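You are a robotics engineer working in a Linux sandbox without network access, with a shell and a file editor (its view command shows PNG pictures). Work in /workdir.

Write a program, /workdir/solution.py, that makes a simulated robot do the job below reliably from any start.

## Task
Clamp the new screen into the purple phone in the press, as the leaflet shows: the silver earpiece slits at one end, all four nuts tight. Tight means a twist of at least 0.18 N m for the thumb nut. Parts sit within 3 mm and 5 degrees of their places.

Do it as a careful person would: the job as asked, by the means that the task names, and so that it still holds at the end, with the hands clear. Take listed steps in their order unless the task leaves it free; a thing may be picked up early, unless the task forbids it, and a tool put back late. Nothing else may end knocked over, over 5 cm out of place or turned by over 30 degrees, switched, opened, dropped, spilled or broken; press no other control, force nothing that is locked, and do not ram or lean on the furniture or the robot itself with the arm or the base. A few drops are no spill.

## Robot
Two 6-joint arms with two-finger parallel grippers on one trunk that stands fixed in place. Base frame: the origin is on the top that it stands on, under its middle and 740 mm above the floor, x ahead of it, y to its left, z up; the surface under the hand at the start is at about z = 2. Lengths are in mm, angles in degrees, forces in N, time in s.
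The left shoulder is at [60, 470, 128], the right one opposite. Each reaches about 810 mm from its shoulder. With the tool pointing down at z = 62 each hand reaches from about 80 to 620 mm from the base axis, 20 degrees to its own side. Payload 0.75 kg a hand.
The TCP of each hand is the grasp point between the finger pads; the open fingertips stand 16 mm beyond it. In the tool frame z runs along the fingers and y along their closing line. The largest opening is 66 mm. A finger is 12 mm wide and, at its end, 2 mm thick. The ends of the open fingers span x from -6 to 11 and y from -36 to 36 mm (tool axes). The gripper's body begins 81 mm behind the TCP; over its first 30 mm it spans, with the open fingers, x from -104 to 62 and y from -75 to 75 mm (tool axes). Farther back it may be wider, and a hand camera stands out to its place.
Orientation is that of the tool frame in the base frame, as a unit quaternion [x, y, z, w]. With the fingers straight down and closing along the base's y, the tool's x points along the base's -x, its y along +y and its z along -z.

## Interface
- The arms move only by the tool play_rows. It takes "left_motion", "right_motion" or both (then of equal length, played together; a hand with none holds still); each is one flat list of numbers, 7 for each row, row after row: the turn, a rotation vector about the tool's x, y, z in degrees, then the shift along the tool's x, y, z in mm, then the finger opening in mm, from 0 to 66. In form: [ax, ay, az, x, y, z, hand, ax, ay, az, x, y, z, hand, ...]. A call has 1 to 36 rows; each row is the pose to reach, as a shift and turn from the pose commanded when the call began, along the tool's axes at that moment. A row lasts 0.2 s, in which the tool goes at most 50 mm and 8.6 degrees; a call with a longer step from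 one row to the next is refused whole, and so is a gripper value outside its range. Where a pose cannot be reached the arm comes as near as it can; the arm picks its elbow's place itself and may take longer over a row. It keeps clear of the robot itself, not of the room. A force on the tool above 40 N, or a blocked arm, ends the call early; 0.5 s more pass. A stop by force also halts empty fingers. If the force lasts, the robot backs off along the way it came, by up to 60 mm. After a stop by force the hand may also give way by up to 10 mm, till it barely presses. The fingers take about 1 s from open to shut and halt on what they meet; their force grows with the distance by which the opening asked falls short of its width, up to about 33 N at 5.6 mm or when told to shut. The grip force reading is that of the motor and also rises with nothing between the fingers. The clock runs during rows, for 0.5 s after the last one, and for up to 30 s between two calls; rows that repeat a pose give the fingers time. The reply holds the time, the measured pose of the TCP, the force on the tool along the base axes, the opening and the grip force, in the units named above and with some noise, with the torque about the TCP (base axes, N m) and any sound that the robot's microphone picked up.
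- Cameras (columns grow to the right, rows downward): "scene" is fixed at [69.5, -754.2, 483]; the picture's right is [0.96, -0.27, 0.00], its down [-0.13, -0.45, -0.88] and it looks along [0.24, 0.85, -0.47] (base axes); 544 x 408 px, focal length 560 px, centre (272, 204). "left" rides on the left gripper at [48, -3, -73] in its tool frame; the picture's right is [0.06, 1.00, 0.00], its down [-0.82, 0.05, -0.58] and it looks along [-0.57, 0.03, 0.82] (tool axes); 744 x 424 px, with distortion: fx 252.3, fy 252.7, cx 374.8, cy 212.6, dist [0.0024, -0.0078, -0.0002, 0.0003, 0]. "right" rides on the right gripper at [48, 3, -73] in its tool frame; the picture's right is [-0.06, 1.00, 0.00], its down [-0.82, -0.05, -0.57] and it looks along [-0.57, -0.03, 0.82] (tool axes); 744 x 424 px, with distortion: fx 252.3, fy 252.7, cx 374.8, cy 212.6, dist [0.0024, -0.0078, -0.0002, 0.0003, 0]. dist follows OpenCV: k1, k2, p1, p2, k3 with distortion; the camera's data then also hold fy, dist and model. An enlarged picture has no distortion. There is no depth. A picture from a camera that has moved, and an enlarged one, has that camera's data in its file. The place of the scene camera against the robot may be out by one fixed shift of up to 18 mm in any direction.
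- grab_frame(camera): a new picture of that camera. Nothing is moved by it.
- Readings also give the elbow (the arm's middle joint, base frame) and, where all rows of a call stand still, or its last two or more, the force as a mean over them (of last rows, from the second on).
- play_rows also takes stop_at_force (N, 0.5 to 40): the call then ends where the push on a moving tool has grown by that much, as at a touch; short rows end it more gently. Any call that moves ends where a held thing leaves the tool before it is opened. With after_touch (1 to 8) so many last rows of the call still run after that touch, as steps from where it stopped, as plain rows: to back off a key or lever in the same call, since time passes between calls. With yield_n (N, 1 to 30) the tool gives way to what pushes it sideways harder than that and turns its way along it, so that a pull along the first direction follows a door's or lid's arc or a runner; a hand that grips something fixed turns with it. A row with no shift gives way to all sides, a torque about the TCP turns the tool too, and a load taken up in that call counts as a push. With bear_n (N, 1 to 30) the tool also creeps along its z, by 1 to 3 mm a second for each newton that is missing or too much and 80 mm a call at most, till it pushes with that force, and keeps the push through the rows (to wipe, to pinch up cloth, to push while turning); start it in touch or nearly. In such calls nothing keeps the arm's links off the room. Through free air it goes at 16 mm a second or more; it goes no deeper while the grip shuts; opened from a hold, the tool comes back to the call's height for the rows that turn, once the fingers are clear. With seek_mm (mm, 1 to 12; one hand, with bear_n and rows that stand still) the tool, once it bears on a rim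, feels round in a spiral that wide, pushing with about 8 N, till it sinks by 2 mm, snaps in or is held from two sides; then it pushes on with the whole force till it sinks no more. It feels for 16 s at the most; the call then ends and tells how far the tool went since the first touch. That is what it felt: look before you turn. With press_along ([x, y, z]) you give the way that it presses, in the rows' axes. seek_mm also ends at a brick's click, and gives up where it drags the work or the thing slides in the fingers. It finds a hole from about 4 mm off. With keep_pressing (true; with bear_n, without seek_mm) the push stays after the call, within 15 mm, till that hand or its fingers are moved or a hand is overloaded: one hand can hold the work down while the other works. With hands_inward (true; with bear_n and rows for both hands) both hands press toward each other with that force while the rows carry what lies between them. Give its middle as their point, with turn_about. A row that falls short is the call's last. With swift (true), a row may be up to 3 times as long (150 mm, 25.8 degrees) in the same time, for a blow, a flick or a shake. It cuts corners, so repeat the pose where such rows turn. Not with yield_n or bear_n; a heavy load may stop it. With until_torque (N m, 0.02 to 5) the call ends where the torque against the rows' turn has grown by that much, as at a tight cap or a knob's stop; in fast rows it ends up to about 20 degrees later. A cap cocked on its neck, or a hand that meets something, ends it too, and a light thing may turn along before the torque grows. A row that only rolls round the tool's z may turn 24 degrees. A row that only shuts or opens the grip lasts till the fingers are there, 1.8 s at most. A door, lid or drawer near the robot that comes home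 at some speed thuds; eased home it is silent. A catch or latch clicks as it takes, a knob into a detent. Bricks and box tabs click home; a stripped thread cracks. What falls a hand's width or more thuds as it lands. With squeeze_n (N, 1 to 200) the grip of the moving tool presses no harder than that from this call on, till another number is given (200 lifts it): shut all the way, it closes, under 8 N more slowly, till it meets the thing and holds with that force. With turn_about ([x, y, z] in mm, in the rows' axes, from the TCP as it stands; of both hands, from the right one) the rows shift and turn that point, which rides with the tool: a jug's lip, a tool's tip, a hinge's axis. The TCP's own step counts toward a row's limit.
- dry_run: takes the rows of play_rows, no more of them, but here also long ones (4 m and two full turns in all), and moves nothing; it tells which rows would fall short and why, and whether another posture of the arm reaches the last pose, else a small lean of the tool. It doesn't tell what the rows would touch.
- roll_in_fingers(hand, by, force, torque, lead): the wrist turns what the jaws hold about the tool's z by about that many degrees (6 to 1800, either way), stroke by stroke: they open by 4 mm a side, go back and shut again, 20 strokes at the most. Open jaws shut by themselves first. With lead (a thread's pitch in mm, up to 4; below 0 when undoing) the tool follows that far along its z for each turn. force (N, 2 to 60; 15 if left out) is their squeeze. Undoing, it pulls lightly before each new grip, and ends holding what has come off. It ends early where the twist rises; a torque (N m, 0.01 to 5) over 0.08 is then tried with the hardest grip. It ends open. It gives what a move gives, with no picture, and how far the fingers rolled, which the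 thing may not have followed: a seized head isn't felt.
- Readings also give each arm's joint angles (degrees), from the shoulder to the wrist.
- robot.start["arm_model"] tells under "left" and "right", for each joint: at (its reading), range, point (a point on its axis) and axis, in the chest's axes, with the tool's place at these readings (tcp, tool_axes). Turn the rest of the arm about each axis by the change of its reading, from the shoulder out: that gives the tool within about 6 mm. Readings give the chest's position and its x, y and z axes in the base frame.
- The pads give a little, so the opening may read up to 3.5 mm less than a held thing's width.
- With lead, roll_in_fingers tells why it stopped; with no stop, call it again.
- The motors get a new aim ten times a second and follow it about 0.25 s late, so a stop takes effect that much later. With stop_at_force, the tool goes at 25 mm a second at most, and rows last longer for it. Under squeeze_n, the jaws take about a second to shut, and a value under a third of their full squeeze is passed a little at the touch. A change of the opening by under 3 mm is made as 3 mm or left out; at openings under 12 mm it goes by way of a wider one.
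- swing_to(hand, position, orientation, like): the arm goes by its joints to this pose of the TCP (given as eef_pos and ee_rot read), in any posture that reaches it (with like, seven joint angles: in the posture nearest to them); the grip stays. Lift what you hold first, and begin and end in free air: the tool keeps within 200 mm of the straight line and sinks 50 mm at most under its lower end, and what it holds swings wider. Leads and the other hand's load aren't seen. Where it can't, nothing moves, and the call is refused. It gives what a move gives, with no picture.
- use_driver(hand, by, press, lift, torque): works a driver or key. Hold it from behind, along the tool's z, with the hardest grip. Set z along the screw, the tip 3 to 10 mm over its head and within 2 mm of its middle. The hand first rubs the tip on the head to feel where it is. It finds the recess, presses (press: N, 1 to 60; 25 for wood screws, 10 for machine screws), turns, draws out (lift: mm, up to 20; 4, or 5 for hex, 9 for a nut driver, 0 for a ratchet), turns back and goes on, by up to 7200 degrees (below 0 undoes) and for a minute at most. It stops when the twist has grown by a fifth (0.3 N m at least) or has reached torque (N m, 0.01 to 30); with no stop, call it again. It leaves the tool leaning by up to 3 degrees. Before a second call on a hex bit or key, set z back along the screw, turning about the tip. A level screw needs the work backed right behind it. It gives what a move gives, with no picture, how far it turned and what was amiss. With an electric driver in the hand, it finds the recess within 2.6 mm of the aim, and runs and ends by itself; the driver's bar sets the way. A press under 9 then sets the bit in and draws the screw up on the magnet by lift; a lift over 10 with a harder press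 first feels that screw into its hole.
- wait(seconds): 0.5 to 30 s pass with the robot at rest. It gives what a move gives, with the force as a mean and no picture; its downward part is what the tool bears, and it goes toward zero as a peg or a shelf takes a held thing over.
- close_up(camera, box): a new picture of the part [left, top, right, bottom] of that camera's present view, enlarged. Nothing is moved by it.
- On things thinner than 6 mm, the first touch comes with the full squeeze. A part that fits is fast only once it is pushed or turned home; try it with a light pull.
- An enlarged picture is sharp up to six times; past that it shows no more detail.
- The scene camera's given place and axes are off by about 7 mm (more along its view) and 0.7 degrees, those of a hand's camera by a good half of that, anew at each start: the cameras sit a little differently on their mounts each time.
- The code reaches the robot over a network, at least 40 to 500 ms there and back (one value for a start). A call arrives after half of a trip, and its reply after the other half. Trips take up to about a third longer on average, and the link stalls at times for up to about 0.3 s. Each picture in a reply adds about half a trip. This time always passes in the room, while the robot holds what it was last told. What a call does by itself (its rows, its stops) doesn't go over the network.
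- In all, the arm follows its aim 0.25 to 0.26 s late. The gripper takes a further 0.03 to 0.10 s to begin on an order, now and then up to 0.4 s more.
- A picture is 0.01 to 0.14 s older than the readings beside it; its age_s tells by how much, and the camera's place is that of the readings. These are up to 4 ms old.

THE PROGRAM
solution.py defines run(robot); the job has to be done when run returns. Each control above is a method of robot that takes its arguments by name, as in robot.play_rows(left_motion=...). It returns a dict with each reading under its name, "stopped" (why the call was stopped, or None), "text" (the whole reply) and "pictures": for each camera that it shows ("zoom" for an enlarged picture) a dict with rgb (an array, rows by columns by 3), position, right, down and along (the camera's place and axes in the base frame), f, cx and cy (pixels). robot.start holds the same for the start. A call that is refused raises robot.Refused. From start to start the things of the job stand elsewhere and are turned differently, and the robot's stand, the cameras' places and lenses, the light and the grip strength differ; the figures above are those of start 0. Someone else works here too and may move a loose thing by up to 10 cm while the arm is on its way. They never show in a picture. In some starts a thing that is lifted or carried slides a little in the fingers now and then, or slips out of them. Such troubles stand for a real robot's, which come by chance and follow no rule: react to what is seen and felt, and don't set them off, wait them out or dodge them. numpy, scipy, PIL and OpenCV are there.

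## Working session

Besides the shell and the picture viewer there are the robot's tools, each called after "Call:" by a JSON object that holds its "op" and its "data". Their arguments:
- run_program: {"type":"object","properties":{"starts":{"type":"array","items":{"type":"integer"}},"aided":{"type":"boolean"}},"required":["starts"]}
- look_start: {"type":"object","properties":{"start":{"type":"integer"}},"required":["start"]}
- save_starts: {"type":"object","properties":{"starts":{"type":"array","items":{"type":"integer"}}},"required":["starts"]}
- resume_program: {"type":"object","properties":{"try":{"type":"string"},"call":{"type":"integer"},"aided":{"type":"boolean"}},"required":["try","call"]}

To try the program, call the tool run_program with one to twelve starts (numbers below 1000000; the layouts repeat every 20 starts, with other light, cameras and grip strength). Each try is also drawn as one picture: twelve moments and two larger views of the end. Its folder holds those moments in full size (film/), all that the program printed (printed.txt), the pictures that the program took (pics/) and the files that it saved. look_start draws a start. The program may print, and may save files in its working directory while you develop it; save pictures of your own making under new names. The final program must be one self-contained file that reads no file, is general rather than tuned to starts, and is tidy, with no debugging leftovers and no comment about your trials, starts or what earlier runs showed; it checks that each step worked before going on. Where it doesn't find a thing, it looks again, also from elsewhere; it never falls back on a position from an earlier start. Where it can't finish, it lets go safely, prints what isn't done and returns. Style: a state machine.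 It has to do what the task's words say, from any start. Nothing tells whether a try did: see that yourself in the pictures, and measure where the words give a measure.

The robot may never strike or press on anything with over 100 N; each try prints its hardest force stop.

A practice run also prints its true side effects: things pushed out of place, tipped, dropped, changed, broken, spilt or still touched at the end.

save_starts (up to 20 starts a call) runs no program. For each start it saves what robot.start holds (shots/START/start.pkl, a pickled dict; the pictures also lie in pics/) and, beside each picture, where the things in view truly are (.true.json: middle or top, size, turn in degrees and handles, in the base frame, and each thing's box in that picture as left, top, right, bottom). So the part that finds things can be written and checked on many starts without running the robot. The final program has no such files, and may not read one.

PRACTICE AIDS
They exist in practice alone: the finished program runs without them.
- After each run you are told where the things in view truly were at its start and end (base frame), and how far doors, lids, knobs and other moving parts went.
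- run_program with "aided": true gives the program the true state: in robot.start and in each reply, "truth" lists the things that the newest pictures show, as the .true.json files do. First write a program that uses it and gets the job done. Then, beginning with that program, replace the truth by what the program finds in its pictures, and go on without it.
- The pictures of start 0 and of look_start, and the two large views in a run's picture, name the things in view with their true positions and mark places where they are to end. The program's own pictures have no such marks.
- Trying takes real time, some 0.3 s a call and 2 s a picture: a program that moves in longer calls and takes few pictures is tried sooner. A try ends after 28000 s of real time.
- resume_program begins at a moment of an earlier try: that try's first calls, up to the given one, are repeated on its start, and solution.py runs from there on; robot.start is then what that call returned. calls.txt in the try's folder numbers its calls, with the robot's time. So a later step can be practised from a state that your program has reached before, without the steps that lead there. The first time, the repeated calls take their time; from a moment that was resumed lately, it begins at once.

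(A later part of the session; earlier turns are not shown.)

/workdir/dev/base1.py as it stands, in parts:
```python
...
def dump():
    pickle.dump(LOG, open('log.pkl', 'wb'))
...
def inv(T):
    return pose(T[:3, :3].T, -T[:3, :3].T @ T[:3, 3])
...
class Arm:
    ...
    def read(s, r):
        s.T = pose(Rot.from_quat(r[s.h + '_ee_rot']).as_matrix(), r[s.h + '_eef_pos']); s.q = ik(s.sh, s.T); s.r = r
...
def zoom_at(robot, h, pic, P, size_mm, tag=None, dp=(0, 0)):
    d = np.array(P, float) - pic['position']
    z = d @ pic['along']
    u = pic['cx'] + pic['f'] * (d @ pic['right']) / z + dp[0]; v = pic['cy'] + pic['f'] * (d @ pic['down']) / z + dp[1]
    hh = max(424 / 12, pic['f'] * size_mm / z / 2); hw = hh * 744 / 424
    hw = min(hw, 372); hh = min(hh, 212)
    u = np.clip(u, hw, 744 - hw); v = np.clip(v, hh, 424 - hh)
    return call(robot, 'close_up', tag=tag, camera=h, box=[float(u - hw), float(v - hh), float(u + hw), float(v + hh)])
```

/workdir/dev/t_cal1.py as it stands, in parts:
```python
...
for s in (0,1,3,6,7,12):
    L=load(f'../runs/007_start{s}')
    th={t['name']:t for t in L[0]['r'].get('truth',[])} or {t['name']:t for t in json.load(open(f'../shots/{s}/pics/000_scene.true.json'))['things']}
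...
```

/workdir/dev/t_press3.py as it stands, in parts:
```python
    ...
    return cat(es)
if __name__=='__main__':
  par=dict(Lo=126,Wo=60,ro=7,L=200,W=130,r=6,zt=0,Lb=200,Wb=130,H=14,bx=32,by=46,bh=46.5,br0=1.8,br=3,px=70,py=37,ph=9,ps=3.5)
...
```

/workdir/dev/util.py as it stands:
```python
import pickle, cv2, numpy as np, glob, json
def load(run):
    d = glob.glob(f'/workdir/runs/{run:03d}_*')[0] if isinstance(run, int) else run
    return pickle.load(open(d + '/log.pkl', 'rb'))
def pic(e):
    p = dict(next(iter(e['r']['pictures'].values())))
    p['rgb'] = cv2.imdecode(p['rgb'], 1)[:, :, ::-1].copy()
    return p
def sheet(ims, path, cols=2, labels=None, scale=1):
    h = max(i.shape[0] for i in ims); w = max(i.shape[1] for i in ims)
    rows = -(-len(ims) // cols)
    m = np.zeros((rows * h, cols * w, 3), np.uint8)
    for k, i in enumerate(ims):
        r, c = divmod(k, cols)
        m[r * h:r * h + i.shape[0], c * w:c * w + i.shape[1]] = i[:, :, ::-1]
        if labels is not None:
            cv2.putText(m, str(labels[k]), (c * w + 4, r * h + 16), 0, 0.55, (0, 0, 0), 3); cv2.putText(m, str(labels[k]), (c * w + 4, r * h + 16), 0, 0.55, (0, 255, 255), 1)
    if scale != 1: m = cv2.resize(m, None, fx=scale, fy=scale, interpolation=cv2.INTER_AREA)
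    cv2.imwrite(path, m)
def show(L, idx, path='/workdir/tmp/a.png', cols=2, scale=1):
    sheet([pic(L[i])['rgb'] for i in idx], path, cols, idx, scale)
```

View /workdir/tmp/a.png

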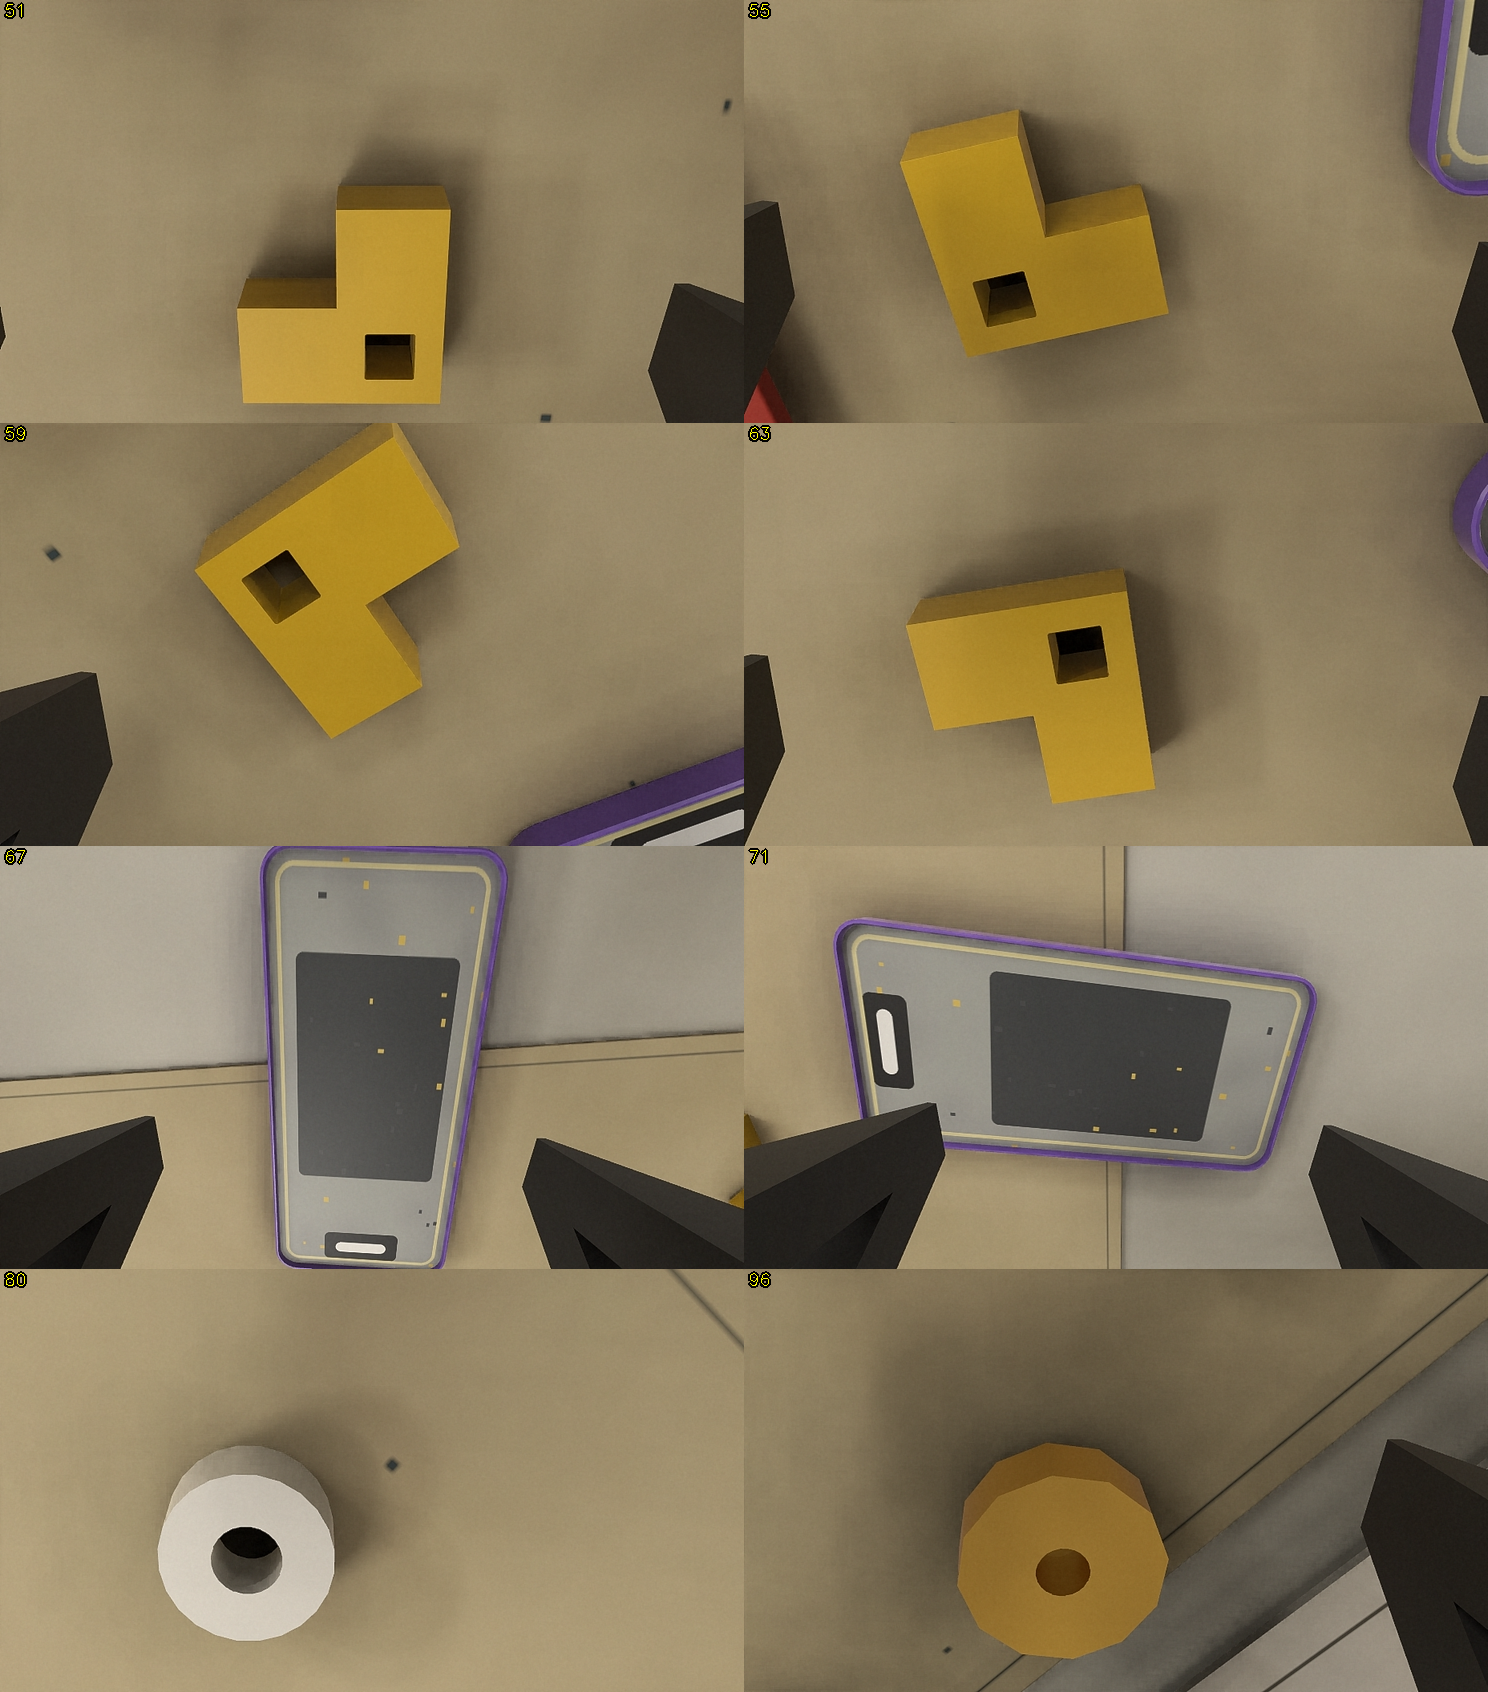

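View /workdir/tmp/b.png

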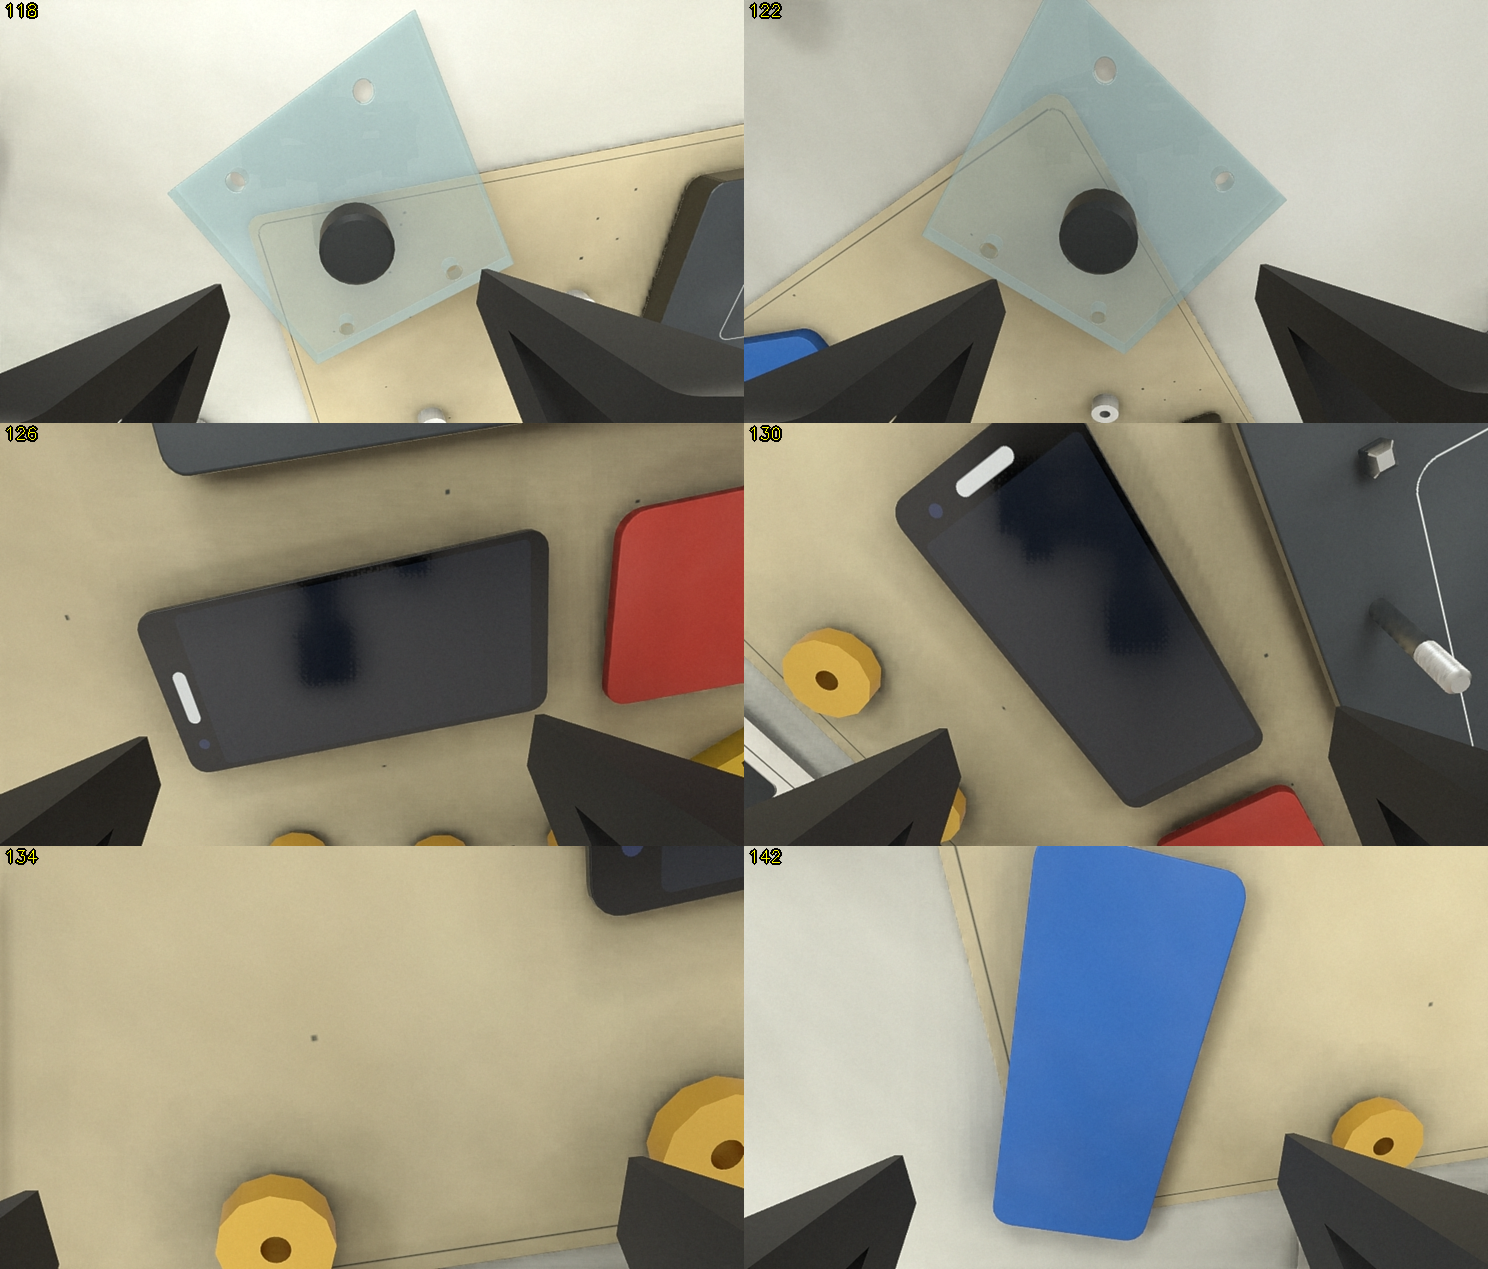

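```bash
mkdir -p /workdir/src; cd /workdir/src; cat > a_geom.py <<'EOF'
"""Clamps a new screen into a phone in a screen press, with two arms and their hand cameras.

Lengths are in mm and angles in degrees. A pose is a 4 x 4 matrix. The world frame is the robot's
base frame; a part's frame lies in the middle of its underside (for a corner stop, under its hole).
"""
import itertools

import cv2
import numpy as np
from scipy.spatial.transform import Rotation


# ---------------------------------------------------------------------------------------------
# Geometry
# ---------------------------------------------------------------------------------------------

def rx(angle):
    c, s = np.cos(np.radians(angle)), np.sin(np.radians(angle))
    return np.array([[1, 0, 0], [0, c, -s], [0, s, c]])


def ry(angle):
    c, s = np.cos(np.radians(angle)), np.sin(np.radians(angle))
    return np.array([[c, 0, s], [0, 1, 0], [-s, 0, c]])


def rz(angle):
    c, s = np.cos(np.radians(angle)), np.sin(np.radians(angle))
    return np.array([[c, -s, 0], [s, c, 0], [0, 0, 1]])


def pose(rotation, position):
    result = np.eye(4)
    result[:3, :3], result[:3, 3] = rotation, position
    return result


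def flat(x=0.0, y=0.0, z=0.0, yaw=0.0):
    return pose(rz(yaw), (x, y, z))


def inverse(frame):
    return pose(frame[:3, :3].T, -frame[:3, :3].T @ frame[:3, 3])


def apply(frame, points):
    return np.asarray(points) @ frame[:3, :3].T + frame[:3, 3]


def turn_of(vector):
    return cv2.Rodrigues(np.radians(np.asarray(vector, float)))[0]


def vector_of(rotation):
    return Rotation.from_matrix(rotation).as_rotvec(degrees=True)


def nudged(frame, step):
    """The frame turned about its own origin by step[:3] and shifted by step[3:], in outer axes."""
    return pose(turn_of(step[:3]) @ frame[:3, :3], frame[:3, 3] + step[3:])


def gap_between(frame, other):
    """The step that `nudged` needs to take `other` to `frame`."""
    return np.r_[vector_of(frame[:3, :3] @ other[:3, :3].T), frame[:3, 3] - other[:3, 3]]


def raised(frame, height):
    return flat(z=height) @ frame


def yaw_of(frame):
    return np.degrees(np.arctan2(frame[1, 0] - frame[0, 1], frame[0, 0] + frame[1, 1]))


def tilt_of(frame):
    return np.degrees(np.arccos(np.clip(frame[2, 2], -1, 1)))


def levelled(frame):
    return flat(*frame[:3, 3], yaw_of(frame))


def wrapped(angle, period=360.0):
    return (angle + period / 2) % period - period / 2


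def unit(vectors):
    return vectors / (np.linalg.norm(vectors, axis=-1, keepdims=True) + 1e-12)


def hand_down(position, yaw, lean=0.0):
    """Tool pose with the fingers down and the camera looking toward yaw; lean tips the fingers that way."""
    return pose(rz(yaw) @ ry(180 - lean), position)


EOF
cat > c_vision.py <<'EOF'
# ---------------------------------------------------------------------------------------------
# Pictures, and fitting shapes to them
# ---------------------------------------------------------------------------------------------

class Shot:
    """One picture, white-balanced and free of distortion, with the camera's pose in the world."""

    def __init__(self, picture, gain, camera):
        self.f, self.centre = picture['f'], np.array([picture['cx'], picture['cy']])
        rgb = picture['rgb']
        if picture.get('dist') is not None:
            lens = np.array([[self.f, 0, picture['cx']], [0, picture['fy'], picture['cy']], [0, 0, 1]])
            ideal = lens.copy()
            ideal[1, 1] = self.f
            rgb = cv2.undistort(rgb, lens, np.array(picture['dist'], float), None, ideal)
        self.image = cv2.GaussianBlur(rgb.astype(np.float32) * np.float32(gain), (0, 0), 0.7)
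        self.size = np.array(rgb.shape[1::-1])
        self.camera = camera
        self.masked = np.zeros(rgb.shape[:2], np.uint8)
        self.solids = []

    @property
    def eye(self):
        return self.camera[:3, 3]

    def pixels(self, points):
        local = apply(inverse(self.camera), points)
        return self.f * local[..., :2] / np.maximum(local[..., 2:], 1.0) + self.centre

    def on_level(self, pixels, height):
        rays = np.c_[(np.atleast_2d(pixels) - self.centre) / self.f, np.ones(len(np.atleast_2d(pixels)))]
        rays = rays @ self.camera[:3, :3].T
        return self.eye + rays * ((height - self.eye[2]) / np.minimum(rays[:, 2], -1e-3))[:, None]

    def mask_polygon(self, points):
        corners = np.round(np.clip(self.pixels(points), -2e4, 2e4)).astype(np.int32)
        cv2.fillPoly(self.masked, [corners], 1)

    def shows(self, points, margin=4):
        """Which of the points lie in the picture, behind neither a finger nor a known solid."""
        pixels = self.pixels(points)
        shown = ((pixels >= margin) & (pixels < self.size - margin - 1)).all(1)
        column, row = np.round(np.clip(pixels, 0, self.size - 1)).astype(int).T
        return shown & (self.masked[row, column] == 0) & ~hidden(points, self.eye, self.solids)

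    def colours(self, pixels):
        pixels = np.clip(pixels, -1e3, 1e4).astype(np.float32)
        grid = pixels.reshape(len(pixels), -1, 2)
        found = cv2.remap(self.image, grid[..., 0], grid[..., 1], cv2.INTER_LINEAR, borderMode=cv2.BORDER_REPLICATE)
        return found.reshape(*pixels.shape[:-1], 3)

    def slopes(self, shrink):
        """Direction (as doubled angle) and saturated strength of the colour edges, in a smaller picture."""
        small = cv2.resize(self.image, None, fx=1 / shrink, fy=1 / shrink, interpolation=cv2.INTER_AREA)
        du, dv = (cv2.Sobel(small, cv2.CV_32F, *order) / 4 for order in ((1, 0), (0, 1)))
        uu, vv, uv = (du * du).sum(2), (dv * dv).sum(2), (du * dv).sum(2)
        return np.dstack([uu - vv, 2 * uv]) / (uu + vv + EDGE_CONTRAST ** 2)[..., None]


EDGE_CONTRAST = 12.0


def hidden(points, eye, solids):
    """Which points lie behind one of the convex solids, each given as (normals, offsets)."""
    result = np.zeros(len(points), bool)
    sight = eye - points
    start = points + 0.3 * unit(sight)
    for normals, offsets in solids:
        room, rate = offsets - start @ normals.T, sight @ normals.T
        reach = room / np.where(np.abs(rate) < 1e-9, 1e-9, rate)
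        enter = np.where(rate < 0, reach, 0).max(1).clip(0)
        leave = np.where(rate >= 0, reach, 1).min(1).clip(None, 1)
        result |= enter < leave
    return result


class Trace:
    """The edge points of a shape that a shot should show when the shape has a given pose."""

    def __init__(self, shot, shape, frame):
        eye = apply(inverse(frame), shot.eye)
        keep = shape.visible_from(eye)
        keep[keep] = shot.shows(apply(frame, shape.points[keep]))
        self.shot, self.points, self.line = shot, shape.points[keep], shape.line[keep]
        self.group = shape.group[keep]
        self.pixels = shot.pixels(apply(frame, self.points))
        along = unit(shot.pixels(apply(frame, self.points + 0.05 * shape.tangents[keep])) - self.pixels)
        self.normals = np.c_[along[:, 1], -along[:, 0]]

    def search(self, reach):
        """Looks across each edge point for the nearest clear edge or bright line."""
        count = len(self.points)
        self.offset, self.found = np.zeros(count), np.zeros(count, bool)
        if not count:
            return self
        steps = np.arange(-reach - 3, reach + 4)
        along = np.c_[-self.normals[:, 1], self.normals[:, 0]]
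        across = self.pixels[:, None] + self.normals[:, None] * steps[:, None]
        profile = sum(self.shot.colours(across + side * along[:, None]) for side in (-1.5, 0, 1.5)) / 3
        grey = profile.mean(2)
        response = np.where(self.line[:, None], 2 * grey[:, 2:-2] - grey[:, :-4] - grey[:, 4:],
                            np.linalg.norm(profile[:, 1:-3] - profile[:, 3:-1], axis=2)).clip(0)
        before, here, after = response[:, :-2], response[:, 1:-1], response[:, 2:]
        steps = steps[3:-3]
        merit = here / (here + 2 * EDGE_CONTRAST) * np.exp(-0.5 * (steps / (0.9 * reach)) ** 2)
        best = np.argmax(merit * ((here >= before) & (here >= after)), 1)
        a, b, c = (values[np.arange(count), best] for values in (before, here, after))
        self.offset = steps[best] + np.clip(0.5 * (a - c) / np.minimum(a - 2 * b + c, -1e-6), -1, 1)
        self.found = (b > 0.5 * EDGE_CONTRAST) & (b >= a) & (b >= c)
        return self

    def equations(self, frame):
        """Misfit in pixels of each found edge, and its change with a step of the frame."""
        shot, normals = self.shot, self.normals[self.found]
        arms = self.points[self.found] @ frame[:3, :3].T
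        local = apply(inverse(shot.camera), arms + frame[:3, 3])
        depth = np.maximum(local[:, 2:], 1.0)
        ideal = local[:, :2] / depth
        misfit = ((shot.f * ideal + shot.centre - self.pixels[self.found]) * normals).sum(1) - self.offset[self.found]
        slope = np.c_[normals, -(normals * ideal).sum(1)] * shot.f / depth @ shot.camera[:3, :3].T
        return misfit, np.c_[np.radians(np.cross(arms, slope)), slope]


class Fit:
    """A shape's pose refined on the edges in some shots; spread tells how far off the guess may be."""

    def __init__(self, shots, shape, guess, spread, start=None, reaches=(8, 4, 2)):
        self.frame = guess if start is None else start
        prior = np.diag(1 / np.asarray(spread, float) ** 2)
        for reach in reaches:
            traces = [Trace(shot, shape, self.frame).search(reach) for shot in shots]
            for sweep in range(4):
                misfit, slopes = (np.concatenate(part) for part in zip(*(t.equations(self.frame) for t in traces)))
                weight = 1 / (1 + (misfit / max(reach / (1.5 + sweep), 0.5)) ** 2) ** 2
                self.information = slopes.T @ (weight[:, None] * slopes)
                pull = slopes.T @ (weight * misfit) + prior @ gap_between(self.frame, guess)
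                self.frame = nudged(self.frame, -np.linalg.solve(self.information + prior, pull))
        traces = [Trace(shot, shape, self.frame).search(2) for shot in shots]
        self.good = np.concatenate([t.found & (np.abs(t.offset) < 1.0) for t in traces])
        self.group = np.concatenate([t.group for t in traces])
        self.count = int(self.good.sum())
        self.quality = self.count / max(len(self.good), 12)
        self.spread = np.sqrt(np.diag(np.linalg.inv(self.information + prior)))

    def share(self, group):
        chosen = self.group == group
        return self.good[chosen].sum() / max(chosen.sum(), 1)


def match(shot, shape, guesses, radius, grain):
    """Slides each guessed pose over the picture, by up to radius in steps of grain (both in mm).

    Returns (score, pose) for each guess, the best first.
    """
    centre = apply(guesses[0], shape.middle)
    scale = shot.f / max(apply(inverse(shot.camera), centre)[2], 20.0)
    shrink = max(1.0, grain * scale)
    span = int(np.ceil(radius * scale / shrink))
    slopes = np.pad(shot.slopes(shrink), ((span + 1,) * 2, (span + 1,) * 2, (0, 0)))
    windows = np.lib.stride_tricks.sliding_window_view(slopes, (2 * span + 1,) * 2, (0, 1))
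    results = []
    for guess in guesses:
        trace = Trace(shot, shape, guess)
        pixels, normals = trace.pixels[~trace.line], trace.normals[~trace.line]
        if len(pixels) < 8:
            continue
        column, row = np.round((pixels + 0.5) / shrink + 0.5).astype(int).T
        doubled = np.c_[normals[:, 0] ** 2 - normals[:, 1] ** 2, 2 * normals[:, 0] * normals[:, 1]]
        votes = np.einsum('nk,nkij->nij', doubled.astype(np.float32), windows[row, column])
        scores = (votes.clip(0) ** 2).sum(0) / (len(pixels) + 5)
        best = np.unravel_index(np.argmax(scores), scores.shape)
        middle = apply(guess, shape.middle)
        moved = shot.on_level(shot.pixels(middle) + (np.array(best[::-1]) - span) * shrink, middle[2])[0]
        results.append((scores[best], flat(*(moved - middle)) @ guess))
    return sorted(results, key=lambda result: -result[0])


EOF
cat > b_shapes.py <<'EOF'
# ---------------------------------------------------------------------------------------------
# Shapes: the edges that a camera can see of a thing, and the solids that hide what lies behind
# ---------------------------------------------------------------------------------------------

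UP = np.array([0.0, 0.0, 1.0])


def rounded(length, width, radius, centre=(0, 0), steps=4):
    """Outline of a rectangle with round corners, counter-clockwise."""
    corners = []
    for k, (sx, sy) in enumerate(((1, 1), (-1, 1), (-1, -1), (1, -1))):
        for angle in np.radians(90 * k + np.linspace(0, 90, steps + 1 if radius else 1)):
            corners.append((sx * (length / 2 - radius) + radius * np.cos(angle),
                            sy * (width / 2 - radius) + radius * np.sin(angle)))
    return np.array(corners) + centre


def polygon(radius, sides, centre=(0, 0)):
    """Outline of a regular polygon with a flat side facing x."""
    angles = (np.arange(sides) + 0.5) * 2 * np.pi / sides
    return radius * np.c_[np.cos(angles), np.sin(angles)] + centre


class Shape:
    """Edge points, each with the normals of its two faces, and convex solids."""

    def __init__(self, middle=(0, 0, 0)):
        self.middle = np.array(middle, float)
        self.points, self.tangents, self.faces = np.zeros((0, 3)), np.zeros((0, 3)), np.zeros((0, 2, 3))
        self.line, self.rim_only, self.group = np.zeros(0, bool), np.zeros(0, bool), np.zeros(0, 'U8')
        self.solids = []

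    def edge(self, start, end, faces, spacing, group='', line=False, rim_only=False):
        start, end = np.array(start, float), np.array(end, float)
        count = max(1, int(np.linalg.norm(end - start) / spacing))
        shares = (np.arange(count) + 0.5) / count
        self.points = np.r_[self.points, start + shares[:, None] * (end - start)]
        self.tangents = np.r_[self.tangents, [unit(end - start)] * count]
        self.faces = np.r_[self.faces, [faces] * count]
        self.line = np.r_[self.line, [line] * count]
        self.rim_only = np.r_[self.rim_only, [rim_only] * count]
        self.group = np.r_[self.group, [group] * count]
        return self

    def ring(self, outline, height, spacing, kind='top', group=''):
        """Edges round an outline: the 'top' or 'foot' of a prism, a 'mark' on a face or a drawn 'line'."""
        for a, b in zip(outline, np.roll(outline, -1, 0)):
            if np.linalg.norm(b - a) > 0.01:
                side = unit(np.array([b[1] - a[1], a[0] - b[0], 0]))
                faces = {'top': (UP, side), 'foot': (side, side)}.get(kind, (UP, UP))
                self.edge((*a, height), (*b, height), faces, spacing, group or kind, line=kind == 'line')
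        return self

    def walls(self, outline, bottom, top, spacing, group='wall'):
        """The upright edges of a prism, which count where they are its outline in the picture."""
        sides = np.roll(outline, -1, 0) - outline
        normals = unit(np.c_[sides[:, 1], -sides[:, 0], 0 * sides[:, 0]])
        for corner, faces in zip(outline, zip(np.roll(normals, 1, 0), normals)):
            self.edge((*corner, bottom), (*corner, top), faces, spacing, group, rim_only=True)
        return self

    def solid(self, outline, bottom, top):
        sides = np.roll(outline, -1, 0) - outline
        normals = unit(np.c_[sides[:, 1], -sides[:, 0], 0 * sides[:, 0]])
        offsets = (normals[:, :2] * outline).sum(1)
        self.solids.append((np.r_[normals, [UP, -UP]], np.r_[offsets, top, -bottom] - 0.05))
        return self

    def prism(self, outline, bottom, top, spacing):
        return self.ring(outline, top, spacing).ring(outline, bottom, spacing, 'foot').solid(outline, bottom, top)

    def visible_from(self, eye):
        facing = np.einsum('nfk,nk->nf', self.faces, unit(eye - self.points))
        seen = np.where(self.rim_only, facing[:, 0] * facing[:, 1] < 0, facing.max(1) > 0.08)
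        seen[seen] = ~hidden(self.points[seen], eye, self.solids)
        return seen

    def solids_at(self, frame, margin=0.0):
        turned = [(normals @ frame[:3, :3].T, offsets) for normals, offsets in self.solids]
        return [(normals, offsets + normals @ frame[:3, 3] + margin) for normals, offsets in turned]


EOF
cd ../dev; cat > lib.py <<'EOF'
import sys, glob, pickle, json, os
for f in sorted(glob.glob('/workdir/src/[a-d]_*.py')): exec(compile(open(f).read(), f, 'exec'))
from util import load, pic, sheet, show
np.set_printoptions(precision=2, suppress=True, linewidth=200)
def cam_read(p): return pose(Rotation.from_matrix(np.c_[p['right'], p['down'], p['along']]).as_matrix(), p['position'])
def drawn(shot, items, scale=1):
    im = np.clip(shot.image, 0, 255).astype(np.uint8).copy()
    im[shot.masked > 0] = (im[shot.masked > 0] * 0.7 + np.array([0, 0, 60])).astype(np.uint8)
    if scale != 1: im = cv2.resize(im, None, fx=scale, fy=scale, interpolation=cv2.INTER_CUBIC)
    for shape, frame in items:
        t = Trace(shot, shape, frame).search(2)
        for u, ok, d in zip(t.pixels, t.found, t.offset):
            u = (u + 0.5) * scale - 0.5
            cv2.circle(im, tuple(int(a) for a in np.round(u * 16)), 20, (0, 255, 0) if ok and abs(d) < 1 else (255, 0, 255) if ok else (0, 120, 255), -1, cv2.LINE_AA, 4)
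    return im
from scipy.optimize import least_squares
def bundle(groups, build, par, free, reaches=(8, 4, 2, 2), spread=(1e3,) * 6, verbose=True):
    """groups: list of [frame, shots, extra]; build(par, extra) -> Shape with a constant number of points"""
    par = dict(par); prior = np.diag(1 / np.array(spread, float) ** 2); g0 = [g[0].copy() for g in groups]
    for reach in reaches:
        data = []
        for g in groups:
            sh = build(par, g[2]); dP = []
            for k in free:
                p2 = dict(par); p2[k] += 1e-5; s2 = build(p2, g[2]); assert len(s2.points) == len(sh.points), k
                dP.append((s2.points - sh.points) / 1e-5)
            dP = np.array(dP).reshape(len(free), len(sh.points), 3); ts = []
            for s in g[1]:
                t = Trace(s, sh, g[0]).search(reach)
                eye = apply(inverse(g[0]), s.eye); keep = sh.visible_from(eye); keep[keep] = s.shows(apply(g[0], sh.points[keep]))
                t.dP = dP[:, keep]; t.P0 = t.points.copy(); ts.append(t)
            data.append(ts)
        xp = np.zeros(len(free)); G = len(groups); n = 6 * G + len(free)
        for sweep in range(5):
            H = np.eye(n) * 1e-3; b = np.zeros(n); allr = []
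            for gi, (g, ts) in enumerate(zip(groups, data)):
                idx = np.r_[6 * gi:6 * gi + 6, 6 * G:n]
                for t in ts:
                    t.points = t.P0 + np.einsum('k,knj->nj', xp, t.dP)
                    r, J = t.equations(g[0]); Jp = np.einsum('nj,knj->nk', J[:, 3:] @ g[0][:3, :3], t.dP[:, t.found]); J = np.c_[J, Jp]
                    w = 1 / (1 + (r / max(reach / (1.5 + sweep), 0.5)) ** 2) ** 2
                    H[np.ix_(idx, idx)] += J.T @ (w[:, None] * J); b[idx] += J.T @ (w * r); allr.append(r)
                H[6 * gi:6 * gi + 6, 6 * gi:6 * gi + 6] += prior; b[6 * gi:6 * gi + 6] += prior @ gap_between(g[0], g0[gi])
            x = -np.linalg.solve(H, b); xp += x[6 * G:]
            for gi, g in enumerate(groups): g[0] = nudged(g[0], x[6 * gi:6 * gi + 6])
        for k, d in zip(free, xp): par[k] += d
        r = np.concatenate(allr)
    sd = np.sqrt(np.diag(np.linalg.inv(H)))[6 * G:] * 0.4
    if verbose: print(len(r), 'med', np.median(np.abs(r)).round(3), 'inl', (np.abs(r) < 1).mean().round(2), ' '.join(f'{k}={par[k]:.3f}({s:.2f})' for k, s in zip(free, sd)))
    return par
EOF
cat > t_fing.py <<'EOF'
from lib import *
def mount(h):
    s = 1 if h == 'left' else -1
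    R = np.array([[0.0593 * s, -0.8174, -0.5729], [0.9982, 0.0491 * s, 0.0332 * s], [0.001 * s, -0.5739, 0.8189]])
    return pose(Rotation.from_matrix(R).as_matrix(), [48, -3 * s, -73])
def fingers(p, g):
    sh = Shape((0, 0, 16)); F = (-UP, -UP)
    for s in (1, -1):
        y = s * (g / 2 * p['k'] + p['y0'])
        sh.edge((p['xa'] - 1, y, 16), (-p['xa'] + 1, y + s * p['yb'], 16 + p['zb']), F, 0.99, 'tip')
        B = np.array((-6, y + s * p['y2'], 16)); d = np.array((p['a'], s * p['b'], -1))
        sh.edge(B + 1.5 * d, B + 35 * d, F, 2.0, 'inner')
        C = np.array((6, y + s * p['t'], 16)); d = np.array((p['c'], s * p['d'], -1))
        sh.edge(C + 1.5 * d, C + 25 * d, F, 2.0, 'outer')
    return sh
if __name__ == '__main__':
  for run in ['006_start0'] + [f'007_start{s}' for s in (0, 1, 3, 6, 7, 12)]:
    L = load('../runs/' + run); g = {}
    for i, e in enumerate(L):
        if 'left_grip_width' in e['r']: g = {h: e['r'][h + '_grip_width'] for h in ('left', 'right')}
        if e['tag'] == 'fingers' and e['name'] == 'close_up':
            h = e['kw']['camera']; p = pic(e); sh = Shot(p, 1, mount(h))
            m = (sh.image.max(2) < 75).astype(np.uint8)
            print(run, i, h, g[h], sh.pixels(np.array([[6, -g[h] / 2, 16], [-6, -g[h] / 2, 16], [6, g[h] / 2, 16], [-6, g[h] / 2, 16]])).round(0).tolist())
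EOF
python3 t_fing.py
```

```text
006_start0 100 left 66.0 [[118.0, 104.0], [130.0, 185.0], [628.0, 132.0], [606.0, 209.0]]
006_start0 103 left 39.9 [[221.0, 109.0], [226.0, 190.0], [529.0, 126.0], [514.0, 204.0]]
006_start0 106 left 20.1 [[298.0, 113.0], [298.0, 193.0], [453.0, 122.0], [443.0, 201.0]]
006_start0 109 left 0.0 [[376.0, 118.0], [371.0, 197.0], [376.0, 118.0], [371.0, 197.0]]
007_start0 41 left 66.0 [[118.0, 104.0], [130.0, 185.0], [628.0, 132.0], [606.0, 209.0]]
007_start0 44 left 30.0 [[260.0, 111.0], [262.0, 191.0], [491.0, 124.0], [478.0, 203.0]]
007_start0 86 right 66.0 [[115.0, 132.0], [137.0, 209.0], [625.0, 104.0], [613.0, 185.0]]
007_start0 89 right 30.0 [[252.0, 124.0], [265.0, 203.0], [483.0, 111.0], [481.0, 191.0]]
007_start1 41 left 66.1 [[118.0, 104.0], [130.0, 185.0], [628.0, 132.0], [606.0, 209.0]]
007_start1 44 left 30.0 [[260.0, 111.0], [262.0, 191.0], [491.0, 124.0], [478.0, 203.0]]
007_start1 86 right 66.1 [[115.0, 132.0], [137.0, 209.0], [625.0, 104.0], [613.0, 185.0]]
007_start1 89 right 30.0 [[252.0, 124.0], [265.0, 203.0], [483.0, 111.0], [481.0, 191.0]]
007_start3 41 left 66.0 [[118.0, 104.0], [130.0, 185.0], [628.0, 132.0], [606.0, 209.0]]
007_start3 44 left 30.0 [[260.0, 111.0], [262.0, 191.0], [491.0, 124.0], [478.0, 203.0]]
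007_start3 86 right 66.0 [[115.0, 132.0], [137.0, 209.0], [625.0, 104.0], [613.0, 185.0]]
007_start3 89 right 30.0 [[252.0, 124.0], [265.0, 203.0], [483.0, 111.0], [481.0, 191.0]]
007_start6 41 left 65.9 [[119.0, 104.0], [131.0, 185.0], [628.0, 132.0], [606.0, 209.0]]
007_start6 44 left 30.0 [[260.0, 111.0], [262.0, 191.0], [491.0, 124.0], [478.0, 203.0]]
007_start6 86 right 65.9 [[115.0, 132.0], [137.0, 209.0], [624.0, 104.0], [612.0, 185.0]]
007_start6 89 right 30.0 [[252.0, 124.0], [265.0, 203.0], [483.0, 111.0], [481.0, 191.0]]
007_start7 41 left 65.9 [[119.0, 104.0], [131.0, 185.0], [628.0, 132.0], [606.0, 209.0]]
007_start7 44 left 30.0 [[260.0, 111.0], [262.0, 191.0], [491.0, 124.0], [478.0, 203.0]]
007_start7 86 right 65.9 [[115.0, 132.0], [137.0, 209.0], [624.0, 104.0], [612.0, 185.0]]
007_start7 89 right 30.0 [[252.0, 124.0], [265.0, 203.0], [483.0, 111.0], [481.0, 191.0]]
007_start12 41 left 65.9 [[119.0, 104.0], [131.0, 185.0], [628.0, 132.0], [606.0, 209.0]]
007_start12 44 left 30.0 [[260.0, 111.0], [262.0, 191.0], [491.0, 124.0], [478.0, 203.0]]
007_start12 86 right 65.9 [[115.0, 132.0], [137.0, 209.0], [624.0, 104.0], [612.0, 185.0]]
007_start12 89 right 30.0 [[252.0, 124.0], [265.0, 203.0], [483.0, 111.0], [481.0, 191.0]]
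```

```bash
cd /workdir/dev; cat > t_fing2.py <<'EOF'
from t_fing import *
par = dict(k=1, y0=0, xa=6, yb=0, zb=0, y2=0, a=-0.05, b=0.0, t=1.7, c=0.15, d=0.45)
groups = []
for run in ['006_start0'] + [f'007_start{s}' for s in (0, 1, 3, 6, 7, 12)]:
    L = load('../runs/' + run); g = {}; per = {}
    for i, e in enumerate(L):
        if 'left_grip_width' in e['r']: g = {h: e['r'][h + '_grip_width'] for h in ('left', 'right')}
        if e['tag'] == 'fingers' and e['name'] == 'close_up' and g[e['kw']['camera']] > 10:
            h = e['kw']['camera']; s = Shot(pic(e), 1, mount(h)); s.g = g[h]; per.setdefault(h, []).append(s)
    for h, ss in per.items(): groups.append((run, h, ss))
# tip corners from the dark mask
ims = []
for run, h, ss in groups[:2]:
    for s in ss:
        ims.append(drawn(s, [(fingers(par, s.g), flat(*(-11 * mount(h)[:3, 2])))]))
sheet(ims, '../tmp/a.png', 2)
pickle.dump(groups, open('../tmp/fing.pkl', 'wb'))
EOF
python3 t_fing2.py
```

```text
(no output)
```

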